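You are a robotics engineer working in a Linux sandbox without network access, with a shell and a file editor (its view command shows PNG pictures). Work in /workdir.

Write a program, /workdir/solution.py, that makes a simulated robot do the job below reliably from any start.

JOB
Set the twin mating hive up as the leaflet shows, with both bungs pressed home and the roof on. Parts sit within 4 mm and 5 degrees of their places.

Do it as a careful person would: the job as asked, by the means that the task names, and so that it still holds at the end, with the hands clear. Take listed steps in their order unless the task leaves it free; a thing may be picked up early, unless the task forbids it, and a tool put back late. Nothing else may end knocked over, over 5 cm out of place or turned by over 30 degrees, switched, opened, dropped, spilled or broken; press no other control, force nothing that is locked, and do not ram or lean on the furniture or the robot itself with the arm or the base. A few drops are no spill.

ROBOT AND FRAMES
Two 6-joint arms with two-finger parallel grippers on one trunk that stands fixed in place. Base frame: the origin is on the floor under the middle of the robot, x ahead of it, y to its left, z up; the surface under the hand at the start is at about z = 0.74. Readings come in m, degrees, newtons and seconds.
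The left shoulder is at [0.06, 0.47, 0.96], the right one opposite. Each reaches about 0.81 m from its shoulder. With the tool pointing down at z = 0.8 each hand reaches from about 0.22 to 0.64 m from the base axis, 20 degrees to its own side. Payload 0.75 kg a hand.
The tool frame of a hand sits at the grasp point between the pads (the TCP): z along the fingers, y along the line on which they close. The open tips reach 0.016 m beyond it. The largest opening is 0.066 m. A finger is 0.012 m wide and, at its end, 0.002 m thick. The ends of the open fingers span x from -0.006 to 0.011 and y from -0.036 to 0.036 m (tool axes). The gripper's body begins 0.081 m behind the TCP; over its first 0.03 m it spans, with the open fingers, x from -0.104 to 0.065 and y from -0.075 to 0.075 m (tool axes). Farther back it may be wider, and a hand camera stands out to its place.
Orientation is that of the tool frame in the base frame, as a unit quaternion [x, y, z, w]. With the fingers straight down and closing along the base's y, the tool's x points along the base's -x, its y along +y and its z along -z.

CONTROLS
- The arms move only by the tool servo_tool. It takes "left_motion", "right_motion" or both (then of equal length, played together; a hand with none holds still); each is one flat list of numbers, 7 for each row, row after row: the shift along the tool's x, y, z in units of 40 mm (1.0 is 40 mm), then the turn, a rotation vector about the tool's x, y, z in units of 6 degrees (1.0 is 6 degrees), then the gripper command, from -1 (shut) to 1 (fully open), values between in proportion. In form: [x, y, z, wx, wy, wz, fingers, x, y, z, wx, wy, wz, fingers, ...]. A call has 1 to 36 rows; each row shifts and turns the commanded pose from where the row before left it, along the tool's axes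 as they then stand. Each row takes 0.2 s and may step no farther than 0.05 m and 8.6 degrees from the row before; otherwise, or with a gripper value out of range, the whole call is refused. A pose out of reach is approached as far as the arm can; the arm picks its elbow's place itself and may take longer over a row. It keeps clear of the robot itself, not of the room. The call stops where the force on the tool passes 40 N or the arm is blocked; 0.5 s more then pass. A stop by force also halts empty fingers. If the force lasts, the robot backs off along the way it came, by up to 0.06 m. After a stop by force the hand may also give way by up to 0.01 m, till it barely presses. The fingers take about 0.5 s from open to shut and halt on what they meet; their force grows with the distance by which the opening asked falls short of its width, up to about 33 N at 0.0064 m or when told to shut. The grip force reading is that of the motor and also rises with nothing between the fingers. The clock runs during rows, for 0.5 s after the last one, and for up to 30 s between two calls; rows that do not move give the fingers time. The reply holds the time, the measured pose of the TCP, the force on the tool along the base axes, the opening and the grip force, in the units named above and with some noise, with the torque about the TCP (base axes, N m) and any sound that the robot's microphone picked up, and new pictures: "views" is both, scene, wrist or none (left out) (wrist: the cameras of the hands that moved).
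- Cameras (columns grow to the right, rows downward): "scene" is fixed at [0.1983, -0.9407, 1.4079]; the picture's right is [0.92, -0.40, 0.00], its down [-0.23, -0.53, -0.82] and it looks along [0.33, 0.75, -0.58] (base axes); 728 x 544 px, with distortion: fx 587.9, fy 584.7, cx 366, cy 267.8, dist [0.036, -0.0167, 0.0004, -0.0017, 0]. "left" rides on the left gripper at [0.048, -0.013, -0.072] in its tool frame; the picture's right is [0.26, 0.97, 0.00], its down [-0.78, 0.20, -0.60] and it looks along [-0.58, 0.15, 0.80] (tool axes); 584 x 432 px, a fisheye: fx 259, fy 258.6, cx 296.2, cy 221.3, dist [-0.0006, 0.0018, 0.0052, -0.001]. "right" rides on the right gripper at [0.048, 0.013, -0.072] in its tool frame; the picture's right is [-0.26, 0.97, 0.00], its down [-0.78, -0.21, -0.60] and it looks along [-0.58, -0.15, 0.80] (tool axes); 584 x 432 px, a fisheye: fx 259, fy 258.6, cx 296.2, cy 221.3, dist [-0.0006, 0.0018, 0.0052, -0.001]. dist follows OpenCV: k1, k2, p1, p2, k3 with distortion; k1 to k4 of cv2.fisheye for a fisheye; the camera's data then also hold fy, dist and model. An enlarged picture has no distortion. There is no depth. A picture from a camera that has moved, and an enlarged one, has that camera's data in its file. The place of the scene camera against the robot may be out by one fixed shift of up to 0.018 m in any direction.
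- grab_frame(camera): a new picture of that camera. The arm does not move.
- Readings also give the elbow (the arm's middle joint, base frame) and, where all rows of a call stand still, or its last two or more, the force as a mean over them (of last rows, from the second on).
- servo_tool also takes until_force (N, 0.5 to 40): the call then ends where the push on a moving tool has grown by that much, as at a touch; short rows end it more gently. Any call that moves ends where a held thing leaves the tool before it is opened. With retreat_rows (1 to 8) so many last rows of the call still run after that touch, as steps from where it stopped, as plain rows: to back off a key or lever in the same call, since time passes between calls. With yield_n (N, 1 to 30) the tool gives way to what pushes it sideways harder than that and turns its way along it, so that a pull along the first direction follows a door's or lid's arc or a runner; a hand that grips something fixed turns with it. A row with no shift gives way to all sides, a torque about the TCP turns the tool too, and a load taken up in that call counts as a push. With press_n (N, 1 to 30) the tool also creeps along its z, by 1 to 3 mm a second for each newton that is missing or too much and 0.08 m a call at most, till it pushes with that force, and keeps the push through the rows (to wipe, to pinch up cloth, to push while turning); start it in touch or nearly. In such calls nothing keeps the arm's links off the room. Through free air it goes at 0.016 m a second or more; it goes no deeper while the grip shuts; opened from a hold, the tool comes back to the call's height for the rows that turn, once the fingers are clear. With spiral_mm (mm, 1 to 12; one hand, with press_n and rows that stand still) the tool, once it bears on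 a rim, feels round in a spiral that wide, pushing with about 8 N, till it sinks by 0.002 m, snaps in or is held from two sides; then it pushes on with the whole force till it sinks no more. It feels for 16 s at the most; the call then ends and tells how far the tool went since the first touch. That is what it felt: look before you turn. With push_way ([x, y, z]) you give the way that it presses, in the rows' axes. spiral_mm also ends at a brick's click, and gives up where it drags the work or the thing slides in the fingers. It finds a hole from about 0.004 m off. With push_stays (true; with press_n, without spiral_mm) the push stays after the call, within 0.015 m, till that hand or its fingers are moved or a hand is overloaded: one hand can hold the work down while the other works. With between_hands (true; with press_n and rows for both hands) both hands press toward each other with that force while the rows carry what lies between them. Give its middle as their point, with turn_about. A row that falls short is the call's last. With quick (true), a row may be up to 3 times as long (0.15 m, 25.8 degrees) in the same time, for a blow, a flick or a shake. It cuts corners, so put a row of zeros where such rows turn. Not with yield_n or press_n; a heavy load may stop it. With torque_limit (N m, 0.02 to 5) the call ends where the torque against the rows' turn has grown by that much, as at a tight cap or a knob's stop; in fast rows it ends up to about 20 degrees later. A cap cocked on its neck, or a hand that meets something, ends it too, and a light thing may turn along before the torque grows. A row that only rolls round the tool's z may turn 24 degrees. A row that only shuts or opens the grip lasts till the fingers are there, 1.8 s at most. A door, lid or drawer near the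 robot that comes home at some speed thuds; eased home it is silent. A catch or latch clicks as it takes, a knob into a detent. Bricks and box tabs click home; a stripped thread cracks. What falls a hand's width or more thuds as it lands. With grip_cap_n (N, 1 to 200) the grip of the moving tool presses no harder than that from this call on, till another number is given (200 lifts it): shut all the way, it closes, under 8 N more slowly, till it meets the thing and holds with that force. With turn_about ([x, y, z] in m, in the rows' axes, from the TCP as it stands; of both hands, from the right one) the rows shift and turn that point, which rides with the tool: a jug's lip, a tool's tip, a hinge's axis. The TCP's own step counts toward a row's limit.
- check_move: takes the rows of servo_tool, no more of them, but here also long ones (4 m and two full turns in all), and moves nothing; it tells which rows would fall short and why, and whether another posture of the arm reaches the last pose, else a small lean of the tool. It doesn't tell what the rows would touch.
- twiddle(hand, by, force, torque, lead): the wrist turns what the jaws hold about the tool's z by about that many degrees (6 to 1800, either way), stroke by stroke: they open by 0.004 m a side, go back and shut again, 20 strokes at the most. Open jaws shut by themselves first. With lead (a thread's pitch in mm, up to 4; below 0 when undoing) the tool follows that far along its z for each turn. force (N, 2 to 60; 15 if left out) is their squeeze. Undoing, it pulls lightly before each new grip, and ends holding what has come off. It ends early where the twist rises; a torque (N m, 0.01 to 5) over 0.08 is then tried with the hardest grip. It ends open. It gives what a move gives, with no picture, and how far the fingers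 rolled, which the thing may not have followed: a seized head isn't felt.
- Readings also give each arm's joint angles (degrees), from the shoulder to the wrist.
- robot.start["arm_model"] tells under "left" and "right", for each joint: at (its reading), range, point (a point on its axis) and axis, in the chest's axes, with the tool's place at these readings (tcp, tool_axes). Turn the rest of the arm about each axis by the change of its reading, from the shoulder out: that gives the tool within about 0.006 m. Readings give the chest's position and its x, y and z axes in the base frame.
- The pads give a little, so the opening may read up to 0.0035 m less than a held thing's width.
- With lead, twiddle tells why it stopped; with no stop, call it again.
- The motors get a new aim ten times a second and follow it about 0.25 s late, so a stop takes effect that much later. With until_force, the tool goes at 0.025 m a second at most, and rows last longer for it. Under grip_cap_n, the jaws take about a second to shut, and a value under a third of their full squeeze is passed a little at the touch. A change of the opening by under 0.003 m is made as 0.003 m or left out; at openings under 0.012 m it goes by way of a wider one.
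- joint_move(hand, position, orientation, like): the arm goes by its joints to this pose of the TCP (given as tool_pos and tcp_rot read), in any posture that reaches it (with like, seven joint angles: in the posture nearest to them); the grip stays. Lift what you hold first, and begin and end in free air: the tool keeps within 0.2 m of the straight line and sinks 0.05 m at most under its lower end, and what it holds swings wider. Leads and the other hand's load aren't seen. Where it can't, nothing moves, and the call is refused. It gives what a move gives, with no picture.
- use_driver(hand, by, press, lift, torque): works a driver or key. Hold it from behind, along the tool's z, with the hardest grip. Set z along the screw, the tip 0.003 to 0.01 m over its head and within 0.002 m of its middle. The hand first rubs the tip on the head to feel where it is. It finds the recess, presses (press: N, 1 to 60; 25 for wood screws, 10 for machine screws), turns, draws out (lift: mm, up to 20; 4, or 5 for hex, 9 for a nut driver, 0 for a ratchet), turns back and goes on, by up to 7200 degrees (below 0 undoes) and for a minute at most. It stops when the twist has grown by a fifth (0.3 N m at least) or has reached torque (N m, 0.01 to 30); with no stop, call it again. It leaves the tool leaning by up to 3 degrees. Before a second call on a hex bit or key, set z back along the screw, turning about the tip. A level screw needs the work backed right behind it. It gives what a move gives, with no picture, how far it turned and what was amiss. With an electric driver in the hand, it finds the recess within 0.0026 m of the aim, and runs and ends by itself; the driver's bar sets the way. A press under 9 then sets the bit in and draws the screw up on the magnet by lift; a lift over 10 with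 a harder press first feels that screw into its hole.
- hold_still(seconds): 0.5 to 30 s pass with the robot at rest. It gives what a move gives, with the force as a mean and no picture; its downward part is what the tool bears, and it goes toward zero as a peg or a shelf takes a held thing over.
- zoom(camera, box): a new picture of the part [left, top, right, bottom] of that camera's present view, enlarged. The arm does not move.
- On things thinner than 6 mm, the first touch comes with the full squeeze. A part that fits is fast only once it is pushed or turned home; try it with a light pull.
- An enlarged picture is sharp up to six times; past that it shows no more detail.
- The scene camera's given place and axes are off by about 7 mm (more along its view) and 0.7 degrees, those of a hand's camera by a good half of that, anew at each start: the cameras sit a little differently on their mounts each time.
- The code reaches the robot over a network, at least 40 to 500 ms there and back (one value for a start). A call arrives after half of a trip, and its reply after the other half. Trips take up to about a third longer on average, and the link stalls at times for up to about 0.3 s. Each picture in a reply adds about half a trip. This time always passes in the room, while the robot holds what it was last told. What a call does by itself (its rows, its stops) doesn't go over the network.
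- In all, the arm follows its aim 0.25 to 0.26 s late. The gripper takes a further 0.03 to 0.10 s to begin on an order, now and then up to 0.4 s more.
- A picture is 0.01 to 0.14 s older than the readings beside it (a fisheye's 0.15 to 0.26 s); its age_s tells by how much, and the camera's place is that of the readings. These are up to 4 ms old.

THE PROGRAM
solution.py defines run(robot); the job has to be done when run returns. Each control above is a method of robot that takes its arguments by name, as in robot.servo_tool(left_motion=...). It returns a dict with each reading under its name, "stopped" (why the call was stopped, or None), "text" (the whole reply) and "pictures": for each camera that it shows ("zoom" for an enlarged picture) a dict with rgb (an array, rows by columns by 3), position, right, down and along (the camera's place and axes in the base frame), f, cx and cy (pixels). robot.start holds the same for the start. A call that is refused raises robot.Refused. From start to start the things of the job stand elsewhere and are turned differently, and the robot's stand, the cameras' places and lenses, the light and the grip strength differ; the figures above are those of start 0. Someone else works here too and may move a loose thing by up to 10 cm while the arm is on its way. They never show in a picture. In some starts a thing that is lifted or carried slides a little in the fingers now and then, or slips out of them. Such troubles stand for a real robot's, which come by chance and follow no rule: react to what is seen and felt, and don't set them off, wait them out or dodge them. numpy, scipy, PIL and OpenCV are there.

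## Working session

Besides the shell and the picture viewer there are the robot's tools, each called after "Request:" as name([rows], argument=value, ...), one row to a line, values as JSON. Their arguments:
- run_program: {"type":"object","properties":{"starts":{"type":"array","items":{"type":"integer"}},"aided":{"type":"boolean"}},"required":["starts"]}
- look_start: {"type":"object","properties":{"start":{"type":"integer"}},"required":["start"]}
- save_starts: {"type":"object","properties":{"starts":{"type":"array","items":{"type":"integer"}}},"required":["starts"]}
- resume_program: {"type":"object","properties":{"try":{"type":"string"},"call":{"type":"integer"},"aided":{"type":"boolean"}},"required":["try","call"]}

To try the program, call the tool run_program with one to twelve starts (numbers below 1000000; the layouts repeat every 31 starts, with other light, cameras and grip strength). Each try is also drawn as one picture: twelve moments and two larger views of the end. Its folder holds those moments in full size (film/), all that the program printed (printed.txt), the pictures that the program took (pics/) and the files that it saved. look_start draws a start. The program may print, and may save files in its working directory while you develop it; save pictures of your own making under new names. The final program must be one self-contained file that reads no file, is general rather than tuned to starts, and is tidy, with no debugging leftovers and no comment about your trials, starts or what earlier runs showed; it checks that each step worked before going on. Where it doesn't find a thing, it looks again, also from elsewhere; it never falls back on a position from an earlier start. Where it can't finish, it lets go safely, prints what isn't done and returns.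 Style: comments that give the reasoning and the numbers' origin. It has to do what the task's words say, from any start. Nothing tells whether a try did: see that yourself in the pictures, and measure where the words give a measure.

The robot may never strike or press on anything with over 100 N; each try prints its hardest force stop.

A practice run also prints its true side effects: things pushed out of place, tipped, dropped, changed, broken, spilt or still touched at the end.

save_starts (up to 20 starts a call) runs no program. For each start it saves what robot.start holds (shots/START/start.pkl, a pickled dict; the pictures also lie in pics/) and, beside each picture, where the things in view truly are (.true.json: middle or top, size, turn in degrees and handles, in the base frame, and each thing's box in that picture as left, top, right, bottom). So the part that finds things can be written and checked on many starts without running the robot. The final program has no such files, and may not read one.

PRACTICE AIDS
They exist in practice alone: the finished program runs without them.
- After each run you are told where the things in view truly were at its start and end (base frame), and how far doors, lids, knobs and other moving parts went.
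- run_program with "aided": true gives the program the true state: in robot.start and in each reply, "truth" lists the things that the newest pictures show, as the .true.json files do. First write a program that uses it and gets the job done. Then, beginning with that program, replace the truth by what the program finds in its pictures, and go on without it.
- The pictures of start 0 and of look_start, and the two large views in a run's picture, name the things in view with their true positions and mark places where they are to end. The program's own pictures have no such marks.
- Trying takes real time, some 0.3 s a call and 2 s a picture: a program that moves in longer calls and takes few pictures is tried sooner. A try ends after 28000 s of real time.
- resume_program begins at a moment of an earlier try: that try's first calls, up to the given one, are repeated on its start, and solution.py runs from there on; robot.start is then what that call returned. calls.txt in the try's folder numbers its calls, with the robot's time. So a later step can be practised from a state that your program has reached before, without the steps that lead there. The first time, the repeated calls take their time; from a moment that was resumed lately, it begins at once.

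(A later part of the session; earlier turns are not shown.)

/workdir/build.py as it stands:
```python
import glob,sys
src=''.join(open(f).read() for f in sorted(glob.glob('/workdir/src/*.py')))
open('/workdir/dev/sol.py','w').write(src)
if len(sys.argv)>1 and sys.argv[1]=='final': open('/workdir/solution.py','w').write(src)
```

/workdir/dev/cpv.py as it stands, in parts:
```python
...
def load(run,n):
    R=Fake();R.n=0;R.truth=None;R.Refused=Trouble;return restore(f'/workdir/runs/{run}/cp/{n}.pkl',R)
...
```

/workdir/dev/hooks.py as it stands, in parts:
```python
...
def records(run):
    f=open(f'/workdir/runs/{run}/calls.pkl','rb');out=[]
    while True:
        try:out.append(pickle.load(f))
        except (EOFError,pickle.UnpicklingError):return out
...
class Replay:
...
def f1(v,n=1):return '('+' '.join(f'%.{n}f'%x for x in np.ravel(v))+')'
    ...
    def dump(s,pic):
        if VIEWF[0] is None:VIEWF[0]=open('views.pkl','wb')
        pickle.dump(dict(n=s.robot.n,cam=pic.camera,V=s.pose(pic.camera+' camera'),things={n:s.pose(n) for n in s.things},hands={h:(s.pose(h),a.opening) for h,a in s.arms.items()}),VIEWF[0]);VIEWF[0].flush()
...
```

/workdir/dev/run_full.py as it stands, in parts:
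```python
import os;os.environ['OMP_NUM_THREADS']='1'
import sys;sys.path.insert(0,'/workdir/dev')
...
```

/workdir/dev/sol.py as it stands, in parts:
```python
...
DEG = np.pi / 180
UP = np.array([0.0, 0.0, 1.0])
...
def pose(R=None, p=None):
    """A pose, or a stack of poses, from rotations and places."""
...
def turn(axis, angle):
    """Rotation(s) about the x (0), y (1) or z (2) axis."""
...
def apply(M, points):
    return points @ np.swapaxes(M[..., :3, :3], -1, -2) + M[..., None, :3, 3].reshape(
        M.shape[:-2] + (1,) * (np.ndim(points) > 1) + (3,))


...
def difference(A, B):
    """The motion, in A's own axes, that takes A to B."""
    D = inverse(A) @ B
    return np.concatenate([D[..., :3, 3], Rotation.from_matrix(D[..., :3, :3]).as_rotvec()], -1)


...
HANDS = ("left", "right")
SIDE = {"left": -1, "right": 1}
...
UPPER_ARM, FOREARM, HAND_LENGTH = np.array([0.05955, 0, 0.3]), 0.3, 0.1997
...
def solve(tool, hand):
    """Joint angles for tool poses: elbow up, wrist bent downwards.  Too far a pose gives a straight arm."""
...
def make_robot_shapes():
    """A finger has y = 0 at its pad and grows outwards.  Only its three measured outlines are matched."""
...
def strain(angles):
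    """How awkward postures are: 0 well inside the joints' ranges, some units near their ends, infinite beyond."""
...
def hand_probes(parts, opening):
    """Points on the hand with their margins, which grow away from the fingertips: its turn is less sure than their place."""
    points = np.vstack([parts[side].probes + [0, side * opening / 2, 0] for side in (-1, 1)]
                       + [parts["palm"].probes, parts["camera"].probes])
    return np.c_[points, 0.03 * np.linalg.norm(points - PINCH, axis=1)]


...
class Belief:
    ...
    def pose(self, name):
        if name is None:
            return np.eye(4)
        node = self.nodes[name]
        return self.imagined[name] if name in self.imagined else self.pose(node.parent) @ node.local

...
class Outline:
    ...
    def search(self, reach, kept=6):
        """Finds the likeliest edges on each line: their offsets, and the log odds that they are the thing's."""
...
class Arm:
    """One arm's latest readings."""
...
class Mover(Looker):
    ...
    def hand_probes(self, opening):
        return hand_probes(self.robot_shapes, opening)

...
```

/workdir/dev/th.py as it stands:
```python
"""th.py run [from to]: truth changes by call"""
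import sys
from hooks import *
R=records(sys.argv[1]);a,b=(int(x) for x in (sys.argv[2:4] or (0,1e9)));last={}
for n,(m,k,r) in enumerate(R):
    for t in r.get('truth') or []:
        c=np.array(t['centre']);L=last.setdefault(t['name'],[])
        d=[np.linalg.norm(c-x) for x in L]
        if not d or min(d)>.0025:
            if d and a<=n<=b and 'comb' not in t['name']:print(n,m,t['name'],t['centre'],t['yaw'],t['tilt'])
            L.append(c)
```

View /workdir/v/a.png

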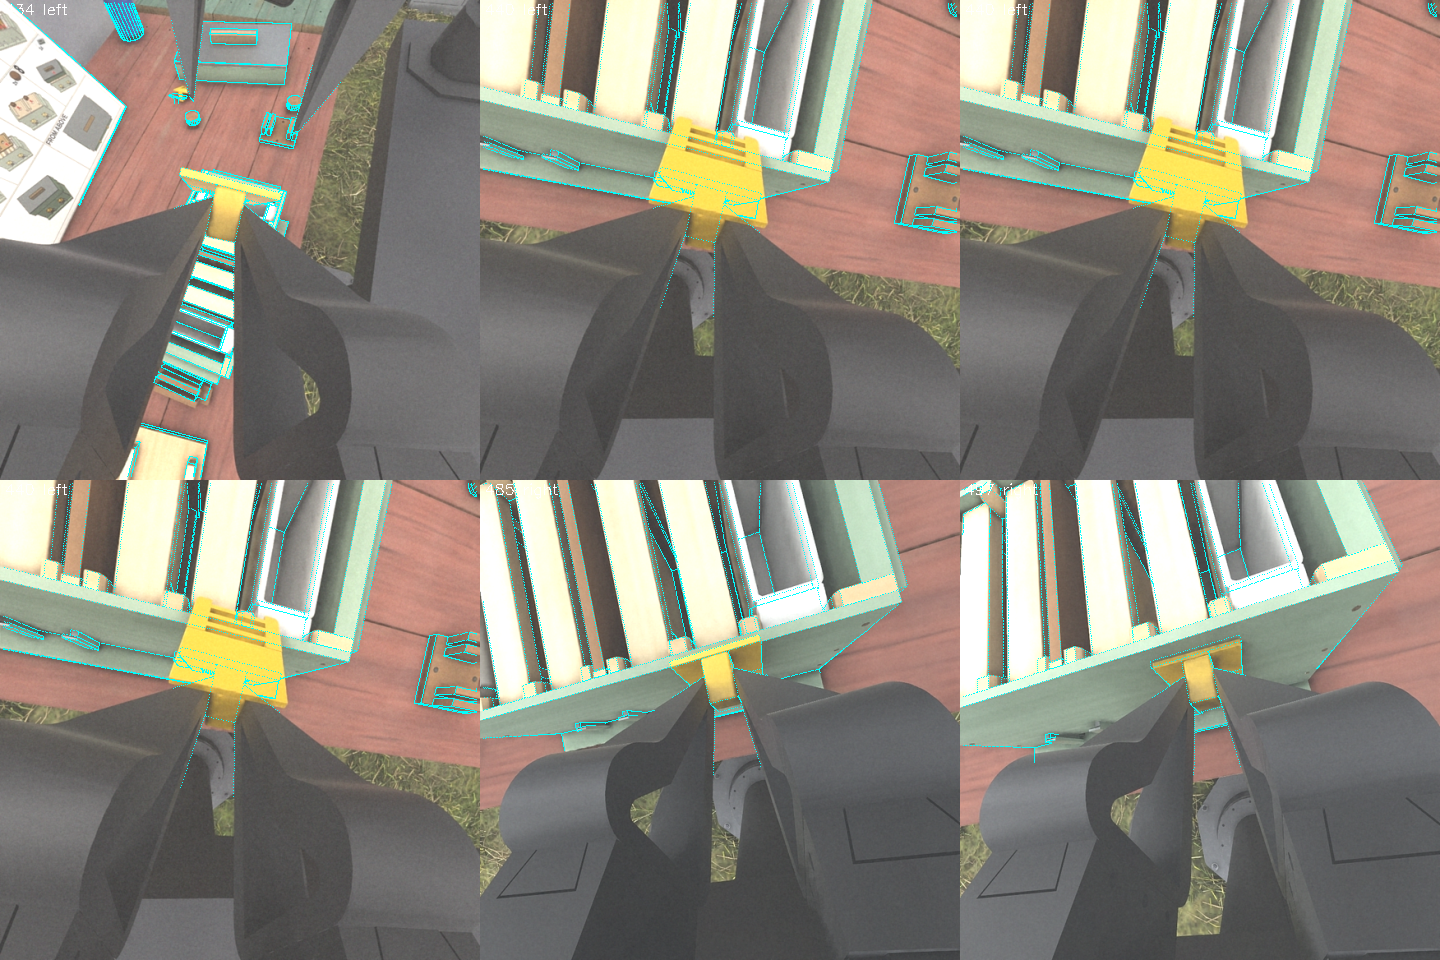

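```bash
cd /workdir; cat > solution.py <<'E'
import os;os.environ['OMP_NUM_THREADS']='1'
import sys;sys.path.insert(0,'/workdir/dev')
from sol import *
import pickle,time
def run(robot):
    f=open('log.txt','w');rng=np.random.default_rng(1);out=[];t0=time.time()
    for i in range(260):
        hand=HANDS[i%2];now=Arm(hand,robot.start).read
        while True:
            yaw=rng.uniform(-np.pi,np.pi) if i%3==0 else rng.uniform(-1.3,1.3)
            R=turn(2,yaw)@turn(1,np.pi-rng.uniform(0,80)*DEG)@turn(2,rng.choice([0,np.pi,np.pi,np.pi])+rng.normal()*.3)
            p=np.array([0.44,rng.uniform(-.55,.3)*SIDE[hand],rng.uniform(.75,.95)])
            P=pose(R,p-np.outer(np.arange(36)*.008,[1,0,0]))
            ok=np.isfinite(strain(solve(P,hand)))
            n=36 if ok.all() else np.argmin(ok)
            if n>12:break
        P=P[:n];C=np.concatenate([[now],P])
        rows=np.c_[difference(C[:-1],C[1:])/np.repeat([.04,6*DEG],3),np.ones(n)]
        try:r=robot.check_move(**{hand+'_motion':rows.ravel().tolist()})
        except robot.Refused as e:print(i,'REF',e,file=f);continue
        out.append((hand,P,r['text']))
        print(i,hand,n,'%.0f'%(time.time()-t0),r['text'][:600].replace('\n',' | '),file=f,flush=True)
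        pickle.dump(out,open('out.pkl','wb'))
E
python build.py
```

```text
(no output)
```

Request:
run_program(starts=[0], aided=true)

```text
start 0: the program ran to its end; ended at 117 s after 260 calls; force stops 0; side effects: none; picture: runs/023_start0/film.png
truly, at the start (base frame, m): twin mating hive middle [0.577, -0.148, 0.797], turned -179.0 degrees; divider middle [0.355, 0.252, 0.8], turned 0.0 degrees; mini frame middle [0.53, 0.257, 0.799], turned 0.0 degrees; mini frame middle [0.53, 0.209, 0.799], turned 0.0 degrees; mini frame middle [0.53, 0.161, 0.799], turned 0.0 degrees; mini frame middle [0.53, 0.113, 0.799], turned 0.0 degrees; mini feeder middle [0.525, 0.022, 0.78], turned -8.0 degrees; queen guard slide middle [0.279, -0.362, 0.744], turned -120.0 degrees; inner cover middle [0.343, 0.035, 0.752], turned 10.0 degrees; mini feeder middle [0.373, 0.373, 0.78], turned -30.0 degrees; queen guard slide middle [0.375, -0.311, 0.758], turned 58.0 degrees; inner cover middle [0.324, -0.194, 0.752], turned 1.0 degrees; mating hive roof middle [0.436, -0.508, 0.775], turned 10.0 degrees; cork bung middle [0.563, -0.297, 0.749], turned -156.0 degrees; cork bung middle [0.64, -0.279, 0.749], turned -169.0 degrees
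truly, at the end (base frame, m): twin mating hive middle [0.577, -0.148, 0.797], turned -179.0 degrees; divider middle [0.355, 0.252, 0.8], turned 0.0 degrees; mini frame middle [0.53, 0.257, 0.799], turned 0.0 degrees; mini frame middle [0.53, 0.209, 0.799], turned 0.0 degrees; mini frame middle [0.53, 0.161, 0.799], turned 0.0 degrees; mini frame middle [0.53, 0.113, 0.799], turned 0.0 degrees; mini feeder middle [0.525, 0.022, 0.78], turned -8.0 degrees; queen guard slide middle [0.279, -0.362, 0.744], turned -120.0 degrees; inner cover middle [0.343, 0.035, 0.752], turned 10.0 degrees; mini feeder middle [0.373, 0.373, 0.78], turned -30.0 degrees; queen guard slide middle [0.375, -0.311, 0.758], turned 58.0 degrees; inner cover middle [0.324, -0.194, 0.752], turned 1.0 degrees; mating hive roof middle [0.436, -0.508, 0.775], turned 10.0 degrees; cork bung middle [0.563, -0.297, 0.749], turned -156.0 degrees; cork bung middle [0.64, -0.279, 0.749], turned -169.0 degrees
```

```bash
cd /workdir; head -8 runs/023_start0/log.txt | cut -c1-700; grep -c body runs/023_start0/log.txt; grep -o "the arm would[a-z ']*" runs/023_start0/log.txt | sort | uniq -c; python - <<'E'
import pickle
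o=pickle.load(open('/workdir/runs/023_start0/out.pkl','rb'))
print([t for h,P,t in o if 'body' in t][0][:1500])
E
```

```text
0 left 36 1 left hand would fall short: row 1, 2, 3, 4, 5, 6, 7, 8, 9, 10, 11, 12, 13, 14, 15, 16, 17, 18, 19, 20, 21, 22, 23, 24, 25, 26, 27, 28, 29, 30, 31, 32, 33, 34, 35, 36 (row 1: joint 6 at its end (1 is at the shoulder); short by 0.048 m and 11.0 degrees; no clear posture reaches the last pose from here)
1 right 27 2 every row is in reach
2 left 36 3 left hand would fall short: row 16, 17, 18, 19, 20, 21, 22, 23, 24, 25, 26, 27, 28, 29, 30, 31, 32, 33, 34, 35, 36 (row 16: the arm would meet the robot's body; short by 0.008 m and 0.0 degrees; no clear posture reaches the last pose from here)
3 right 36 4 right hand would fall short: row 1, 2, 3, 4, 5, 6, 7, 8, 9, 10, 11, 12, 13, 14, 15, 16, 17, 18, 19, 20, 21, 22, 23, 24, 25, 26, 27, 28, 29, 30, 31, 32, 33, 34, 35, 36 (row 1: joint 6 at its end (1 is at the shoulder); short by 0.161 m and 81.0 degrees; no clear posture reaches the last pose from here)
4 left 19 5 every row is in reach
5 right 18 5 every row is in reach
6 left 35 6 left hand would fall short: row 30, 31, 32, 33, 34, 35 (row 30: the arm would meet the robot's body; short by 0.011 m and 0.0 degrees; no clear posture reaches the last pose from here)
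7 right 32 7 right hand would fall short: row 30, 31, 32 (row 30: the arm would meet the robot's body; short by 0.003 m and 0.0 degrees; no clear posture reaches the last pose from here)
100
      5 the arm would meet the other arm
    100 the arm would meet the robot's body
left hand would fall short: row 16, 17, 18, 19, 20, 21, 22, 23, 24, 25, 26, 27, 28, 29, 30, 31, 32, 33, 34, 35, 36 (row 16: the arm would meet the robot's body; short by 0.008 m and 0.0 degrees; no clear posture reaches the last pose from here)
```

```bash
cd /workdir/dev; cat > b1.py <<'E'
from sol import *
import pickle,re
o=pickle.load(open('/workdir/runs/023_start0/out.pkl','rb'))
parts=make_robot_shapes();hit=[];free=[]
for h,P,t in o:
    if 'every row' in t:free+=[(h,M) for M in P];continue
    m=re.search(r'\(row (\d+): (.*?); short by ([\d.]+) m',t)
    n=int(m[1])-1
    if n==0:continue
    free+=[(h,M) for M in P[:n]]
    if 'body' in m[2]:hit.append((h,P[n],float(m[3])))
pickle.dump((hit,free),open('b1.pkl','wb'))
if __name__=='__main__':
  print(len(hit),len(free))
  pr=hand_probes(parts,.066)[:,:3]
  for h,M,s in sorted(hit,key=lambda x:x[1][1,3]*SIDE[x[0]])[::2]:
    p=apply(M,pr);p=p[p[:,2]<0.9] if (p[:,2]<.9).any() else p
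    q=np.degrees(solve(M,h));w=apply(M,-HAND_LENGTH*UP)
    print(h[0],np.round(M[:3,3],3),'wrist',np.round(w,3),'tilt%.0f'%np.degrees(np.arccos(-M[2,2])),'xz%.1f'%M[2,0],'minx',np.round(p[p[:,0].argmin()],3),s)
E
python b1.py; python - <<'E'
import cv2,glob
print(sorted(glob.glob('/workdir/runs/022_start2/film/*'))[-3:])
E
```

```text
100 5536
l [0.208 0.548 0.823] wrist [0.263 0.566 1.014] tilt17 xz0.3 minx [0.156 0.588 0.859] 0.005
r [ 0.288 -0.545  0.879] wrist [ 0.127 -0.654  0.927] tilt76 xz1.0 minx [ 0.071 -0.65   0.895] 0.01
r [ 0.208 -0.534  0.824] wrist [ 0.289 -0.427  0.972] tilt42 xz0.7 minx [ 0.155 -0.489  0.853] 0.007
r [ 0.232 -0.527  0.854] wrist [ 0.171 -0.691  0.95 ] tilt61 xz0.7 minx [ 0.119 -0.589  0.895] 0.007
r [ 0.176 -0.523  0.911] wrist [ 0.305 -0.438  1.038] tilt51 xz0.7 minx [ 0.189 -0.554  0.895] 0.007
l [0.24  0.521 0.836] wrist [0.231 0.364 0.959] tilt52 xz0.7 minx [0.151 0.441 0.898] 0.004
l [0.248 0.514 0.915] wrist [0.17  0.336 0.959] tilt77 xz0.9 minx [0.144 0.437 0.894] 0.008
l [0.224 0.5   0.913] wrist [0.109 0.633 1.009] tilt61 xz-0.9 minx [0.139 0.567 0.891] 0.008
l [0.224 0.489 0.781] wrist [0.258 0.389 0.95 ] tilt32 xz-0.5 minx [0.157 0.465 0.869] 0.007
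l [0.288 0.487 0.764] wrist [0.252 0.52  0.958] tilt14 xz0.2 minx [0.16  0.538 0.876] 0.004
r [ 0.224 -0.476  0.801] wrist [ 0.25  -0.355  0.958] tilt38 xz0.6 minx [ 0.154 -0.444  0.884] 0.007
l [0.288 0.454 0.802] wrist [0.207 0.303 0.905] tilt59 xz0.8 minx [0.152 0.303 0.894] 0.01
l [0.28  0.448 0.757] wrist [0.195 0.324 0.888] tilt49 xz0.8 minx [0.135 0.302 0.882] 0.008
r [ 0.272 -0.435  0.779] wrist [ 0.21  -0.594  0.883] tilt59 xz0.8 minx [ 0.163 -0.614  0.892] 0.007
l [0.208 0.422 0.846] wrist [0.242 0.574 0.972] tilt51 xz0.7 minx [0.138 0.494 0.898] 0.011
r [ 0.328 -0.412  0.77 ] wrist [ 0.221 -0.358  0.93 ] tilt37 xz0.6 minx [ 0.163 -0.37   0.82 ] 0.005
r [ 0.24  -0.401  0.788] wrist [ 0.234 -0.365  0.985] tilt11 xz-0.2 minx [ 0.152 -0.377  0.888] 0.003
r [ 0.192 -0.38   0.88 ] wrist [ 0.077 -0.258  0.989] tilt57 xz0.8 minx [ 0.058 -0.264  0.866] 0.005
r [ 0.232 -0.377  0.811] wrist [ 0.208 -0.318  1.   ] tilt19 xz0.3 minx [ 0.14  -0.322  0.893] 0.006
r [ 0.288 -0.338  0.832] wrist [ 0.239 -0.447  0.992] tilt37 xz0.5 minx [ 0.16  -0.421  0.886] 0.003
l [0.24  0.333 0.76 ] wrist [0.237 0.341 0.959] tilt2 xz0.0 minx [0.149 0.401 0.896] 0.007
r [ 0.328 -0.313  0.759] wrist [ 0.202 -0.266  0.907] tilt42 xz0.7 minx [ 0.151 -0.287  0.893] 0.007
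r [ 0.272 -0.305  0.77 ] wrist [ 0.199 -0.176  0.903] tilt48 xz-0.7 minx [ 0.146 -0.164  0.888] 0.009
l [0.304 0.297 0.827] wrist [0.232 0.453 0.93 ] tilt59 xz0.7 minx [0.165 0.407 0.836] 0.004
l [0.2   0.289 0.819] wrist [0.125 0.218 0.991] tilt31 xz-0.5 minx [0.101 0.274 0.866] 0.005
r [ 0.232 -0.28   0.796] wrist [ 0.157 -0.233  0.975] tilt26 xz0.4 minx [ 0.083 -0.227  0.876] 0.01
r [ 0.184 -0.273  0.827] wrist [ 0.29  -0.261  0.996] tilt32 xz-0.5 minx [ 0.169 -0.334  0.869] 0.01
r [ 0.216 -0.24   0.805] wrist [ 0.21  -0.225  1.004] tilt5 xz0.1 minx [ 0.117 -0.181  0.899] 0.009
l [0.216 0.229 0.805] wrist [0.226 0.181 0.999] tilt14 xz0.2 minx [0.14  0.182 0.875] 0.01
r [ 0.272 -0.226  0.851] wrist [ 0.173 -0.105  0.976] tilt51 xz0.8 minx [ 0.139 -0.108  0.856] 0.004
r [ 0.336 -0.223  0.797] wrist [ 0.187 -0.156  0.911] tilt55 xz0.8 minx [ 0.141 -0.129  0.897] 0.003
r [ 0.272 -0.206  0.779] wrist [ 0.207 -0.114  0.944] tilt35 xz0.6 minx [ 0.158 -0.173  0.843] 0.007
l [0.264 0.201 0.789] wrist [0.202 0.308 0.945] tilt38 xz0.6 minx [0.152 0.251 0.844] 0.006
r [ 0.232 -0.184  0.839] wrist [ 0.196 -0.356  0.933] tilt62 xz0.9 minx [ 0.132 -0.271  0.864] 0.007
r [ 0.208 -0.171  0.835] wrist [ 0.218 -0.291  0.994] tilt37 xz-0.6 minx [ 0.135 -0.219  0.898] 0.01
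l [0.32  0.165 0.777] wrist [0.232 0.156 0.956] tilt26 xz0.4 minx [0.16  0.158 0.854] 0.008
l [0.304 0.152 0.783] wrist [0.22  0.139 0.963] tilt25 xz0.4 minx [0.149 0.12  0.863] 0.006
r [ 0.328 -0.151  0.768] wrist [ 0.162 -0.146  0.879] tilt56 xz0.8 minx [ 0.109 -0.179  0.864] 0.005
r [ 0.312 -0.139  0.907] wrist [ 0.12  -0.141  0.961] tilt74 xz0.9 minx [ 0.148 -0.131  0.841] 0.006
l [0.304 0.135 0.793] wrist [0.191 0.074 0.945] tilt40 xz0.6 minx [0.157 0.043 0.83 ] 0.007
l [0.208 0.126 0.833] wrist [0.096 0.101 0.997] tilt35 xz0.5 minx [0.045 0.08  0.885] 0.007
r [ 0.232 -0.122  0.776] wrist [ 0.231 -0.12   0.976] tilt1 xz0.0 minx [ 0.142 -0.059  0.895] 0.006
l [0.2   0.106 0.846] wrist [0.149 0.089 1.038] tilt16 xz0.2 minx [0.1   0.111 0.897] 0.004
l [0.256 0.1   0.839] wrist [ 0.114 -0.017  0.917] tilt67 xz-0.9 minx [0.064 0.002 0.898] 0.007
r [ 0.272 -0.072  0.802] wrist [ 0.142 -0.048  0.952] tilt41 xz-0.7 minx [ 0.143 -0.013  0.895] 0.005
l [0.328 0.051 0.794] wrist [0.201 0.078 0.946] tilt41 xz0.6 minx [0.156 0.071 0.83 ] 0.011
r [ 0.184 -0.023  0.839] wrist [0.137 0.012 1.03 ] tilt17 xz0.3 minx [0.06  0.001 0.889] 0.005
l [0.232 0.014 0.823] wrist [0.218 0.199 0.898] tilt68 xz-0.9 minx [0.141 0.111 0.847] 0.01
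r [ 0.208 -0.007  0.796] wrist [0.168 0.003 0.992] tilt12 xz0.2 minx [ 0.077 -0.005  0.893] 0.007
r [0.224 0.024 0.773] wrist [ 0.267 -0.1    0.924] tilt41 xz0.7 minx [0.16  0.006 0.808] 0.006
['/workdir/runs/022_start2/film/09_1085s.png', '/workdir/runs/022_start2/film/10_1274s.png', '/workdir/runs/022_start2/film/11_1427s.png']
```

```bash
cd /workdir/dev; cat > b2.py <<'E'
from sol import *
import pickle
from scipy.optimize import minimize
hit,free=pickle.load(open('b1.pkl','rb'))
parts=make_robot_shapes();pr=hand_probes(parts,.066)[:,:3]
H=np.array([M for h,M,s in hit]);S=np.array([s for h,M,s in hit]);F=np.array([M for h,M in free])
PH=apply(H,pr);PF=apply(F,pr);PF=PF[PF[...,0].min(1)<.24]
def d(P,X,Z):
    a=np.stack([P[...,0]-X,P[...,2]-Z],-1);return np.linalg.norm(np.maximum(a,0),axis=-1)+np.minimum(a.max(-1),0)
def ped(P,R,Z):
    a=np.stack([np.hypot(P[...,0]-.06,abs(P[...,1])-.47)-R,P[...,2]-Z],-1);return np.linalg.norm(np.maximum(a,0),axis=-1)+np.minimum(a.max(-1),0)
def f(x,P):return np.minimum(d(P,x[0],x[1]),ped(P,x[2],x[3])).min(1)
r=minimize(lambda x:np.abs(f(x,PH)+S-.002).sum(),[.16,.87,.1,.9],method='Nelder-Mead');print(r.x)
e=f(r.x,PH)+S;print(np.percentile(e*1000,[0,5,25,50,75,95,100]).round(1));print(np.percentile(f(r.x,PF)*1000,[0,.5,1,2,5]).round(1))
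for i in np.argsort(-e)[:10]:
    dd=np.minimum(d(PH[i],*r.x[:2]),ped(PH[i],*r.x[2:]));print(hit[i][0],H[i,:3,3].round(3),(e[i]*1000).round(),(pr[dd.argmin()]*1000).round(),PH[i,dd.argmin()].round(3))
E
python b2.py
```

```text
[0.16620385 0.83738726 0.09967936 0.9197725 ]
[-13.   -7.5  -1.7   2.    5.8  11.   16.6]
[-16.  -15.6 -13.1  -6.6  -0.1]
right [ 0.16  -0.47   0.932] 17.0 [ -0. -33.  15.] [ 0.125 -0.461  0.926]
right [ 0.184 -0.273  0.827] 14.0 [-0. 33. 15.] [ 0.171 -0.305  0.82 ]
right [ 0.312 -0.277  0.784] 13.0 [-106.   25. -120.] [ 0.161 -0.255  0.84 ]
right [ 0.288 -0.48   0.793] 12.0 [-106.  -25. -140.] [ 0.156 -0.512  0.907]
left [0.208 0.548 0.823] 11.0 [12. 41. -0.] [0.172 0.57  0.832]
left [0.32  0.165 0.777] 11.0 [-106.  -25. -120.] [0.169 0.159 0.836]
right [ 0.304 -0.228  0.777] 11.0 [-106.  -25. -140.] [ 0.162 -0.314  0.839]
right [ 0.208 -0.171  0.835] 11.0 [ 8. 41. -0.] [ 0.167 -0.179  0.833]
left [0.2   0.012 0.826] 9.0 [-20. -69. -41.] [0.166 0.087 0.828]
right [ 0.2   -0.306  0.845] 9.0 [-0. 35. 14.] [ 0.165 -0.318  0.836]
```

View /workdir/runs/022_start2/film/09_1085s.png

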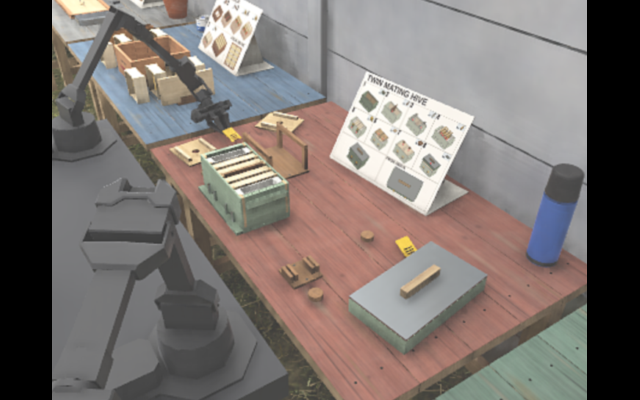

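```bash
cd /workdir; export OMP_NUM_THREADS=1; dev/lg 022_start12 "press(\|CHECKP\|stops so far" | awk '/#688 /,/#783 /' | cut -c1-170 | head -60; python dev/th.py 022_start12 688 800 | grep "hive" | head -50; S=480 python dev/ov.py 022_start12 703 707 708 735 756 772
```

```text
REACH #688 right roof pinch(0 0 57) w20 tilt38 err(-1 1 -0) yaw-0 tilt0/0
  travel #691 right miss(-5.4 -3.3 0.8) 1.8 q(-18 36 89 23 86 36) F(0 -0 2) w45.7
 GRIP #696 roof q(-15 37 96 26 76 33) F(1 -3 5) w19.6
SET right roof (0 0 100) t=0
  travel #699 right miss(-0.9 -2.1 6.8) 1.2 q(33 39 57 34 64 116) F(0 0 -1) w19.7
  watch #700 roof off(6.2 -2.0 56.6)(-1.3 -4.2 0.9) sd(1.1 1.0 1.0)(0.3 0.3 0.3)
  watch #705 roof off(3.0 0.9 31.0)(1.4 -2.1 -0.5) sd(0.7 0.3 0.5)(0.1 0.1 0.1)
  watch #708 roof off(3.7 0.5 31.5)(0.3 -3.4 -0.2) sd(0.8 0.6 0.7)(0.2 0.2 0.2)
  watch #712 roof off(4.2 0.9 30.5)(0.8 -4.2 0.5) sd(0.9 0.8 0.8)(0.3 0.3 0.3)
  watch #714 roof off(3.1 0.9 33.7)(-0.2 -2.0 -0.2) sd(1.0 0.9 0.9)(0.3 0.3 0.3)
      #716 moved(-1.1 -0.5 -0.0) F(-2 -1 2) off(-0.5 0.8 27.6)(0.8 0.1 0.6) sd(1.0 0
      #717 moved(0.7 -0.5 4.1) F(-1 -1 0) off(0.1 0.4 31.6)(-0.4 -0.0 -0.1) sd(1.0
      #718 moved(0.4 -1.2 3.9) F(-1 -0 1) off(1.6 -0.3 35.5)(-1.6 -0.3 -0.5) sd(1.
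  watch #722 roof off(1.1 3.2 28.2)(3.3 -1.9 0.2) sd(0.7 0.3 0.5)(0.1 0.1 0.1)
  watch #725 roof off(-0.2 3.5 30.4)(2.8 0.0 0.1) sd(0.8 0.5 0.7)(0.2 0.2 0.2)
  watch #727 roof off(0.1 1.9 29.1)(2.8 -0.1 0.2) sd(0.9 0.6 0.7)(0.2 0.2 0.2)
  watch #729 roof off(-0.6 2.1 30.3)(2.0 -0.0 0.0) sd(0.9 0.7 0.8)(0.3 0.3 0.3)
      #731 moved(-0.8 -1.4 1.7) F(-3 -0 2) off(-1.7 -7.1 18.1)(-2.5 -0.6 0.1) sd(0.
      #732 moved(1.4 -0.2 5.3) F(3 2 1) off(-1.3 -6.5 23.3)(-3.4 -0.9 -0.4) sd(1
      #733 moved(-1.0 0.1 0.8) F(4 2 2) off(-1.3 -8.4 24.2)(-4.2 -1.0 -0.4) sd(1
  watch #739 roof off(6.4 6.2 20.0)(6.4 -7.8 2.9) sd(0.7 0.3 0.6)(0.1 0.1 0.1)
  watch #746 roof off(-0.5 1.9 29.2)(2.8 -0.6 -0.4) sd(0.9 0.8 0.9)(0.3 0.3 0.3)
  watch #753 roof off(0.1 1.4 30.0)(2.2 -0.5 -0.1) sd(1.1 1.0 1.0)(0.3 0.3 0.3)
  NOTE #756 stopped in row 1 (right hand): the held thing left the tool; the commanded pose is now the measured one
  STOP #756 stopped in row 1 (right hand): the held thing left the tool; the commanded pose is now the measured one
TROUBLE #756 the right arm stopped: stopped in row 1 (right hand): the held thing left the tool; the commanded pose is now the measured one
 LOSE #757 roof err(208 -4 127) yaw-1 tilt1/180
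SEEK ['roof']
  travel #761 right miss(-2.1 0.5 11.3) 0.8 q(-46 -21 109 1 61 0) F(2 -1 2) w10.0
 LOSE #764 hive err(-95 157 1) yaw13 tilt0/0
SEEK ['hive']
REACH #767 right roof pinch(0 0 57) w20 tilt23 err(5 -27 -1) yaw-0 tilt0/180
  travel #769 right miss(-2.4 -4.7 2.6) 0.9 q(63 49 55 -9 96 -24) F(-4 -6 1) w46.1
TROUBLE #775 the right hand missed the roof
REACH #780 right roof pinch(0 0 57) w20 tilt30 err(5 -27 -1) yaw-0 tilt0/180
  travel #782 right miss(0.1 1.2 10.7) 0.5 q(47 16 115 40 31 -71) F(3 3 -1) w46.1
 LOSE #783 roof err(5 -27 -1) yaw-0 tilt0/180
690 servo_tool twin mating hive [0.565, -0.22, 0.797] -114.0 0
697 servo_tool mating hive roof [0.429, -0.474, 0.795] 120.0 0
699 servo_tool twin mating hive [0.598, -0.203, 0.797] -104.0 0
699 servo_tool mating hive roof [0.512, -0.051, 0.932] 90.0 4
701 servo_tool mating hive roof [0.513, -0.047, 0.905] 88.0 3
706 servo_tool mating hive roof [0.514, -0.049, 0.908] 88.0 2
715 servo_tool mating hive roof [0.516, -0.046, 0.902] 88.0 4
730 servo_tool mating hive roof [0.514, -0.043, 0.889] 88.0 13
732 servo_tool mating hive roof [0.513, -0.046, 0.894] 89.0 10
733 servo_tool mating hive roof [0.512, -0.046, 0.89] 90.0 12
737 servo_tool mating hive roof [0.515, -0.048, 0.895] 91.0 10
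740 servo_tool mating hive roof [0.52, -0.05, 0.908] 88.0 1
741 servo_tool mating hive roof [0.517, -0.05, 0.905] 88.0 3
755 servo_tool mating hive roof [0.504, -0.046, 0.87] 89.0 25
756 servo_tool mating hive roof [0.302, -0.048, 0.782] 89.0 165
757 hold_still mating hive roof [0.31, -0.048, 0.775] 89.0 180
```

View /workdir/v/a.png

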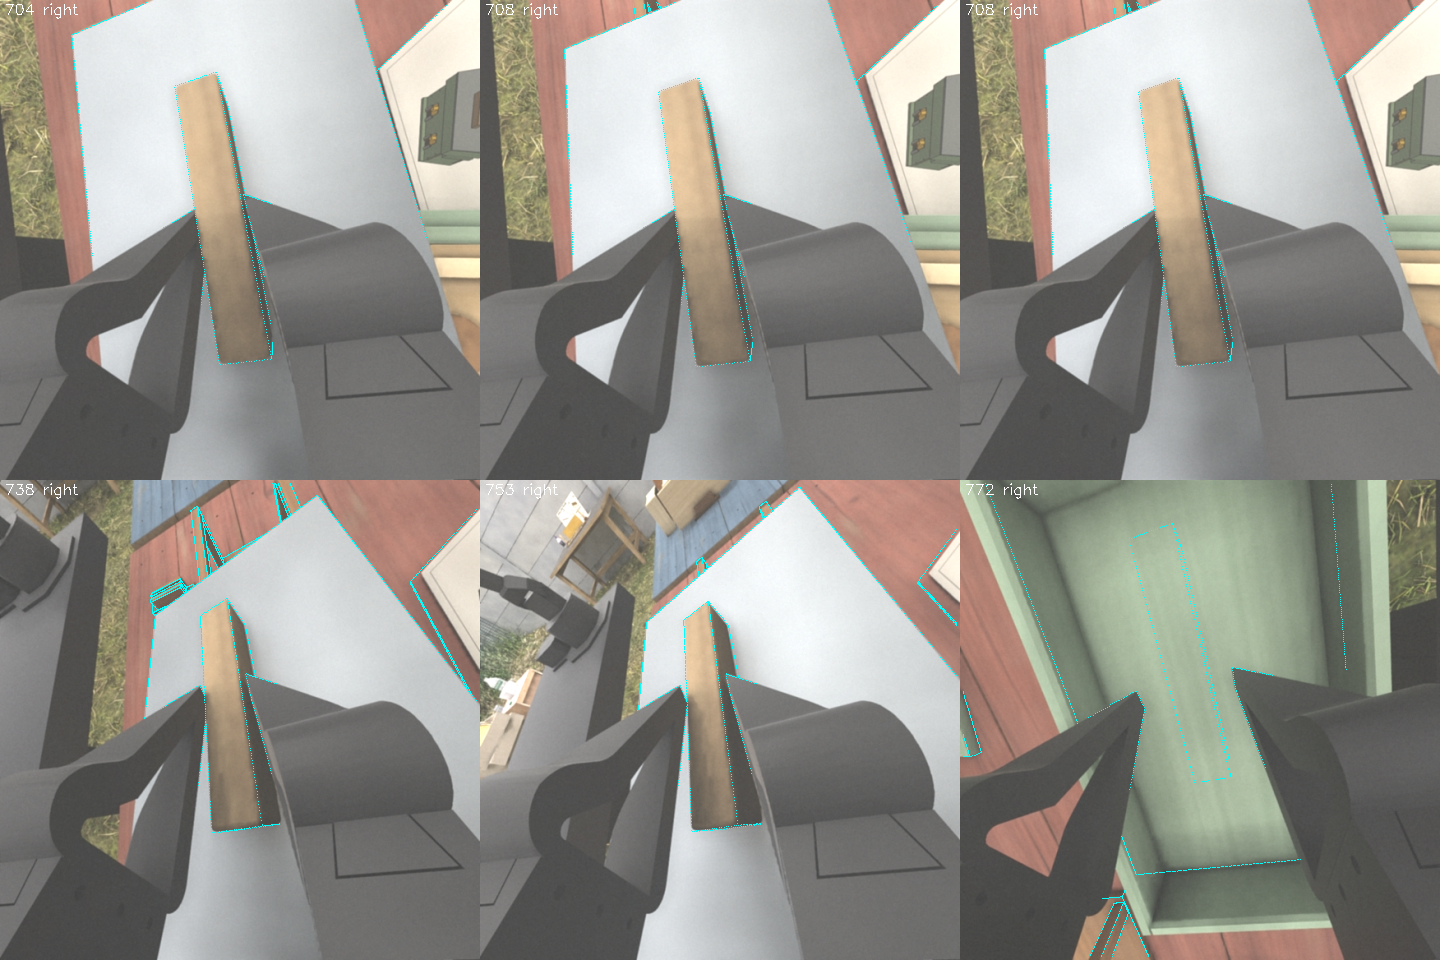

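```bash
cd /workdir; export OMP_NUM_THREADS=1; python dev/th.py 022_start12 0 700 | grep "twin"; grep -v "^   find" runs/022_start12/log.txt | awk '/#672/,/#700 /' | cut -c1-150 | grep -v "glide" | head -70
```

```text
62 servo_tool twin mating hive [0.504, -0.048, 0.797] -91.0 0
92 servo_tool twin mating hive [0.503, -0.045, 0.797] -91.0 0
162 servo_tool twin mating hive [0.501, -0.047, 0.797] -91.0 0
307 servo_tool twin mating hive [0.5, -0.051, 0.797] -91.0 0
690 servo_tool twin mating hive [0.565, -0.22, 0.797] -114.0 0
699 servo_tool twin mating hive [0.598, -0.203, 0.797] -104.0 0
```

```bash
cd /workdir; export OMP_NUM_THREADS=1; grep -n "#68[0-9]\|#69[0-9]" runs/022_start12/log.txt | grep -v "find\|glide" | cut -c1-150 | tail -42; cd dev; cat > j6.py <<'E'
from hooks import *
from sol import *
import sys
R=records(sys.argv[1]);a,b=map(int,sys.argv[2:4])
for n in range(a,b+1):
    m,k,r=R[n]
    if m!='servo_tool':continue
    h='left' if 'left_motion' in k else 'right'
    q=np.degrees(solve(pose(Rotation.from_quat(r[h+'_tcp_rot']).as_matrix(),r[h+'_tool_pos']),h))
    print(n,h,len(k[h+'_motion'])//7,f1(np.array(r[h+'_tool_pos'])*1000,0),'q',f1(q,0),'F',f1(r[h+'_wrist_force'],0),r[h+'_grip_width'],k.get('press_n',''),[f1(t['centre'],3) for t in r.get('truth',[]) if 'twin' in t['name']])
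E
python j6.py 022_start12 676 700; tail -n +688 ../runs/022_start12/calls.txt | head -4 | cut -c1-200
```

```text
1247:  NOTE #681 heard: snap
1248:      #681 moved(8.7 9.6 -2.8) F(-5 -6 29)
1253:   track #687 right hive True s0.98/1.89 n81 d (0.5 0.4 0.5) (0.1 -0.2 0.1)
1254:   track #687 scene hive True s0.89/2.14 n272 d (-0.1 -0.1 0.0) (-0.0 0.0 0.0)
1255:   track #687 right bung 1 True s0.93/2.48 n97 d (-0.1 1.2 0.3) (-0.3 -0.0 -0.0)
1256:   track #687 scene bung 1 True s0.98/1.78 n139 d (-0.1 -0.0 0.3) (-1.0 -0.3 -0.1)
1257: CHECK #687 bung 1 None off(0.6 0.7 0.3)(-1.2 0.4 -0.0) sd(0.2 0.3 0.3)(0.3 0.4 0.6)
1259:   track #688 scene roof True s0.95/2.23 n126 d (0.0 0.0 -0.0) (-0.0 0.0 0.0)
1260:   track #688 scene hive True s0.66/0.72 n449 s0.69/0.86 n450 d (0.0 0.0 -0.0) (0.0 -0.0 0.0)
1261:REACH #688 right roof pinch(0 0 57) w20 tilt38 err(-1 1 -0) yaw-0 tilt0/0
1262:  travel #691 right miss(-5.4 -3.3 0.8) 1.8 q(-18 36 89 23 86 36) F(0 -0 2) w45.7
1263:   track #692 right roof True s0.98/2.36 n450 d (0.4 0.0 1.6) (-0.4 -0.2 -0.0)
1265:   track #694 right roof True s0.97/1.85 n450 d (0.2 -0.2 0.3) (0.1 -0.1 0.1)
1267: GRIP #696 roof q(-15 37 96 26 76 33) F(1 -3 5) w19.6
1269:   track #698 right roof True s0.86/1.59 n450 d (-0.5 -0.3 -0.5) (-0.2 0.1 0.2)
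1272:  travel #699 right miss(-0.9 -2.1 6.8) 1.2 q(33 39 57 34 64 116) F(0 0 -1) w19.7
676 right 3 (482 1 919) q (51 41 59 -11 52 -152) F (2 3 -2) 0.0  ['(0.503 -0.048 0.797)']
677 right 7 (502 13 928) q (51 48 46 -12 59 -154) F (-6 -7 -2) 0.0  ['(0.503 -0.048 0.797)']
679 right 7 (503 16 901) q (51 49 48 -12 55 -153) F (-1 0 1) 0.0  ['(0.503 -0.048 0.797)']
680 right 7 (503 17 894) q (51 49 49 -12 53 -153) F (-0 -1 7) 0.0  ['(0.503 -0.048 0.797)']
681 right 14 (511 26 892) q (51 49 52 -14 46 -151) F (-5 -6 29) 0.0 30 ['(0.503 -0.048 0.797)']
682 right 7 (508 21 893) q (51 49 50 -13 50 -152) F (-3 -4 6) 0.0  ['(0.503 -0.048 0.797)']
683 right 7 (508 21 893) q (51 49 50 -13 51 -152) F (1 1 7) 0.0  ['(0.503 -0.048 0.797)']
684 right 7 (508 21 893) q (51 49 50 -12 50 -152) F (-3 -4 6) 0.0  ['(0.503 -0.048 0.797)']
685 right 3 (508 21 894) q (51 49 50 -13 51 -152) F (2 4 1) 0.0496  ['(0.503 -0.048 0.797)']
689 right 3 (507 22 894) q (51 49 50 -12 51 -152) F (2 3 -0) 0.0457  ['(0.503 -0.048 0.797)']
690 right 36 (470 -476 930) q (6 36 69 -16 108 -29) F (6 0 -2) 0.0457  ['(0.565 -0.220 0.797)']
691 right 22 (445 -514 841) q (-18 36 89 23 86 36) F (0 -0 2) 0.0457  ['(0.565 -0.220 0.797)']
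693 right 7 (442 -495 819) q (-16 36 92 25 80 35) F (-0 -0 2) 0.0457  ['(0.565 -0.220 0.797)']
695 right 10 (434 -484 802) q (-15 37 96 26 76 33) F (-0 0 1) 0.0457  ['(0.565 -0.220 0.797)']
696 right 3 (434 -484 802) q (-15 37 96 26 76 33) F (1 -3 5) 0.0196  ['(0.565 -0.220 0.797)']
697 right 7 (434 -484 823) q (-15 34 96 26 79 35) F (3 -1 -7) 0.0196  ['(0.565 -0.220 0.797)']
699 right 25 (512 -58 964) q (33 39 57 34 64 116) F (0 0 -1) 0.0197  ['(0.598 -0.203 0.797)']
688 1378.0 s zoom
689 1379.6 s servo_tool
690 1387.5 s servo_tool
691 1392.5 s servo_tool
```

```bash
cd /workdir; export OMP_NUM_THREADS=1; dev/lg 022_start16 "press(\|CHECKP\|stops so far" | awk '/#565 /,/#748 /' | cut -c1-120 | grep -v "travel" | head -60; grep "hive False\|hive None" runs/022_start1[26]/log.txt | cut -c18-140 | head -20;  S=480 python dev/ov.py 022_start16 586 593 401 700 775 835
```

```text
REACH #565 right slide 2 pinch(0 -14 47) w12 tilt14 err(0 0 4) yaw4 tilt1/3
 GRIP #575 slide 2 q(45 12 133 -30 25 -110) F(-0 -1 -0) w10.9
SET right slide 2 (60 -72 10) t=0
  watch #579 slide 2 off(1.0 -3.2 45.7)(-1.7 -1.1 -0.3) sd(0.8 2.0 0.9)(2.1 0.9 0.2)
  watch #582 slide 2 off(0.6 1.7 41.1)(1.9 -0.7 0.2) sd(0.4 0.4 0.5)(0.4 0.4 0.3)
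  watch #586 slide 2 off(-0.2 0.0 42.2)(0.5 0.1 -0.2) sd(0.4 0.4 0.5)(0.4 0.4 0.2)
      #588 moved(0.3 0.2 -3.3) F(-2 -2 5) off(-0.7 1.0 27.1)(0.3 -0.0 0.1) sd(0.6 
      #589 moved(0.2 -1.2 -14.4) F(-1 -2 1) off(0.6 0.7 12.6)(0.1 -0.1 0.2) sd(0.6 0
      #590 moved(0.3 -0.2 -13.6) F(-2 -2 3) off(0.9 0.9 -1.0)(0.1 -0.1 0.2) sd(0.7 0
  watch #592 slide 2 off(0.7 0.7 -1.0)(0.2 -0.1 0.2) sd(0.5 0.5 0.5)(0.4 0.4 0.2)
 LETGO #592 q(58 38 83 -12 48 -134) F(-2 -2 3) w10.9
  (before check off(0.7 0.7 -1.0)(0.2 -0.1 0.2) sd(1.6 1
TROUBLE #597 the slide 2 does not sit right
REACH #604 left slide 2 pinch(0 -14 47) w12 tilt23 err(5 13 -5) yaw1 tilt1/1
 GRIP #613 slide 2 q(-67 56 51 22 71 89) F(1 2 0) w10.9
SET left slide 2 (-60 -72 10) t=0
TROUBLE #617 the slide 2 is not where it was
 REFIT True
PUTDOWN left slide 2
      #629 moved(-2.1 -0.3 -10.8) F(-4 -1 3) off(-232.9 293.1 -4.8)(47.7 -53.2 -84.1)
 LETGO #629 q(16 49 87 -57 62 -51) F(-4 -1 3) w10.9
REACH #634 left slide 2 pinch(0 -1 14) w40 tilt3 err(-1 9 1) yaw-0 tilt64/64
 GRIP #643 slide 2 q(-8 44 81 0 55 68) F(1 -1 4) w38.9
PASS from left
REACH #648 right slide 2 pinch(0 -14 47) w12 tilt38 err(1 6 1) yaw1 tilt21/21
 GRIP #657 slide 2 q(55 7 95 5 40 142) F(1 2 0) w10.9
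SET right slide 2 (60 -72 10) t=1722
  watch #665 slide 2 off(0.6 -0.2 50.0)(-0.1 0.2 0.3) sd(0.5 0.3 0.6)(0.2 0.6 0.2)
  watch #669 slide 2 off(-0.2 -0.5 40.1)(0.1 0.3 -0.0) sd(0.3 0.2 0.3)(0.2 0.3 0.1)
      #671 moved(0.7 0.6 -0.2) F(-2 0 6) off(-0.7 0.7 31.0)(0.2 0.3 -0.1) sd(0.4 
      #672 moved(-0.1 -0.2 0.0) F(-2 -2 2) off(-0.5 0.6 31.0)(0.2 0.2 -0.0) sd(0.5 
      #673 moved(0.5 -1.2 0.3) F(-2 -1 2) off(0.9 0.5 31.2)(-0.1 0.2 -0.2) sd(0.5 
  watch #681 slide 2 off(0.0 -0.5 39.5)(-0.1 0.1 0.4) sd(0.2 0.2 0.2)(0.2 0.2 0.1)
      #683 moved(-0.0 1.3 -3.2) F(-1 0 4) off(-3.1 1.5 30.3)(0.7 0.3 0.0) sd(0.5 0
      #684 moved(0.1 -0.2 -1.0) F(-1 -2 3) off(-3.1 1.6 29.3)(0.7 0.4 0.2) sd(0.5 0
      #685 moved(0.4 -1.9 -13.6) F(-2 -1 3) off(-0.9 1.0 15.6)(0.3 0.2 0.1) sd(0.6 0
  watch #692 slide 2 off(1.3 0.1 42.6)(-0.0 -1.3 0.2) sd(0.4 0.4 0.6)(0.3 0.3 0.2)
  watch #694 slide 2 off(-1.1 3.6 43.7)(3.5 0.9 -0.2) sd(0.7 1.9 1.0)(2.0 0.8 0.3)
  watch #696 slide 2 off(-1.1 -0.1 45.0)(-0.2 1.2 0.0) sd(0.6 1.4 0.7)(1.4 0.6 0.2)
  watch #698 slide 2 off(0.1 0.3 41.5)(0.1 -0.0 -0.1) sd(0.5 1.2 0.6)(1.2 0.5 0.2)
      #700 moved(-0.1 0.2 0.0) F(-3 -1 5) off(-1.8 0.3 31.8)(0.0 0.2 -0.2) sd(0.6 
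      #701 moved(0.3 -0.7 0.2) F(-4 -3 2) off(-0.9 0.3 32.0)(-0.0 0.1 -0.1) sd(0.6
      #702 moved(0.2 -0.9 -0.0) F(-1 -2 2) off(-0.0 0.2 31.9)(-0.1 0.1 -0.1) sd(0.6
TROUBLE #702 the slide 2 does not go in
SET right slide 2 (60 -72 10) t=1823
  watch #709 slide 2 off(-2.8 0.2 53.4)(-0.3 0.6 -0.2) sd(0.4 0.9 0.5)(1.0 0.4 0.2)
  watch #712 slide 2 off(0.9 -1.4 39.8)(-1.5 -0.6 0.1) sd(0.3 0.4 0.4)(0.4 0.3 0.1)
  watch #715 slide 2 off(-0.0 0.9 38.5)(0.5 0.0 -1.3) sd(0.7 2.0 1.0)(2.0 0.8 0.3)
  watch #717 slide 2 off(-0.0 0.4 37.9)(0.4 -0.3 0.3) sd(0.7 2.2 1.0)(2.3 0.7 0.3)
      #719 moved(0.7 0.9 -0.8) F(-3 -2 5) off(-1.2 1.0 31.3)(0.5 0.1 -0.2) sd(0.8 
      #720 moved(0.1 0.1 -1.1) F(-1 -1 4) off(-1.4 1.1 30.2)(0.5 0.2 0.0) sd(0.8 2
      #721 moved(0.3 -0.7 -12.2) F(-1 -0 2) off(-0.6 0.9 17.9)(0.3 0.1 0.1) sd(0.8 2
  watch #729 slide 2 off(-4.0 2.2 41.7)(-0.5 -1.1 0.4) sd(0.8 0.8 0.9)(0.3 0.3 0.3)
  watch #736 slide 2 off(0.6 -0.5 45.2)(0.6 1.3 -0.6) sd(0.9 0.3 0.9)(0.2 1.0 0.2)
  watch #738 slide 2 off(0.1 -0.4 40.6)(-0.1 0.3 0.2) sd(0.7 0.2 0.6)(0.1 0.8 0.2)
      #740 moved(-0.1 0.9 -26.9) F(1 -1 2) off(-1.3 0.6 3.4)(0.1 -0.1 0.2) sd(0.9 0
  watch #742 slide 2 off(-1.4 0.6 3.6)(-0.4 -0.2 1.5) sd(2.0 2.2 2.4)(0.4 0.4 0.5)
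 LETGO #742 q(61 37 85 -20 48 -126) F(1 -1 2) w10.9
  (before check off(-1.4 0.6 3.6)(-0.4 -0.2 1.5) sd(2.5 
 CHECK #747 slide 2 None off(-0.4 -0.1 -0.2)(1.1 0.4 0.1) sd(0.4 0.3 0.7)(0.2 0.4 0.3)
log.txt:   track #354 right hive False s0.65/0.76 n141 s0.65/0.76 n142 d (0.0 0.0 0.0) (0.0 0.0 0.0)
log.txt:   track #414 right hive False s0.58/0.45 n130 s0.55/0.44 n130 d (0.0 0.0 0.0) (0.0 0.0 0.0)
log.txt:   track #437 right hive False s0.66/0.82 n131 s0.66/0.84 n131 d (0.0 0.0 0.0) (0.0 0.0 0.0)
log.txt:   track #705 scene hive False s0.03/-2.13 n269 s0.07/-1.95 n218 s0.06/-2.00 n232 d (0.0 0.0 0.0) (0.0 0.0 0.0)
log.txt:   track #722 scene hive False s0.05/-2.09 n254 s0.04/-2.11 n246 s0.02/-2.12 n249 d (0.0 0.0 0.0) (0.0 0.0 0.0)
log.txt:   track #739 scene hive False s0.03/-2.16 n284 s0.03/-2.15 n295 s0.01/-2.21 n335 d (0.0 0.0 0.0) (0.0 0.0 0.0)
log.txt:   track #764 scene hive False s0.04/-2.09 n450 s0.05/-2.05 n450 s0.06/-1.99 n450 d (0.0 0.0 0.0) (0.0 0.0 0.0)
log.txt:   track #401 right hive False s0.54/0.21 n120 s0.54/0.21 n121 s0.55/0.22 n121 d (0.0 0.0 0.0) (0.0 0.0 0.0)
log.txt:   track #422 right hive False s0.59/0.41 n119 s0.58/0.39 n119 d (0.0 0.0 0.0) (0.0 0.0 0.0)
log.txt:   track #444 right hive False s0.57/0.24 n123 s0.58/0.30 n121 d (0.0 0.0 0.0) (0.0 0.0 0.0)
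log.txt:   track #457 right hive None s0.14/-1.71 n450 s0.15/-1.63 n450 s0.34/-0.76 n450 d (0.0 0.0 0.0) (0.0 0.0 0.0)
log.txt:   track #461 right hive False s0.08/-1.91 n450 s0.14/-1.70 n450 s0.31/-0.91 n450 d (0.0 0.0 0.0) (0.0 0.0 0.0)
```

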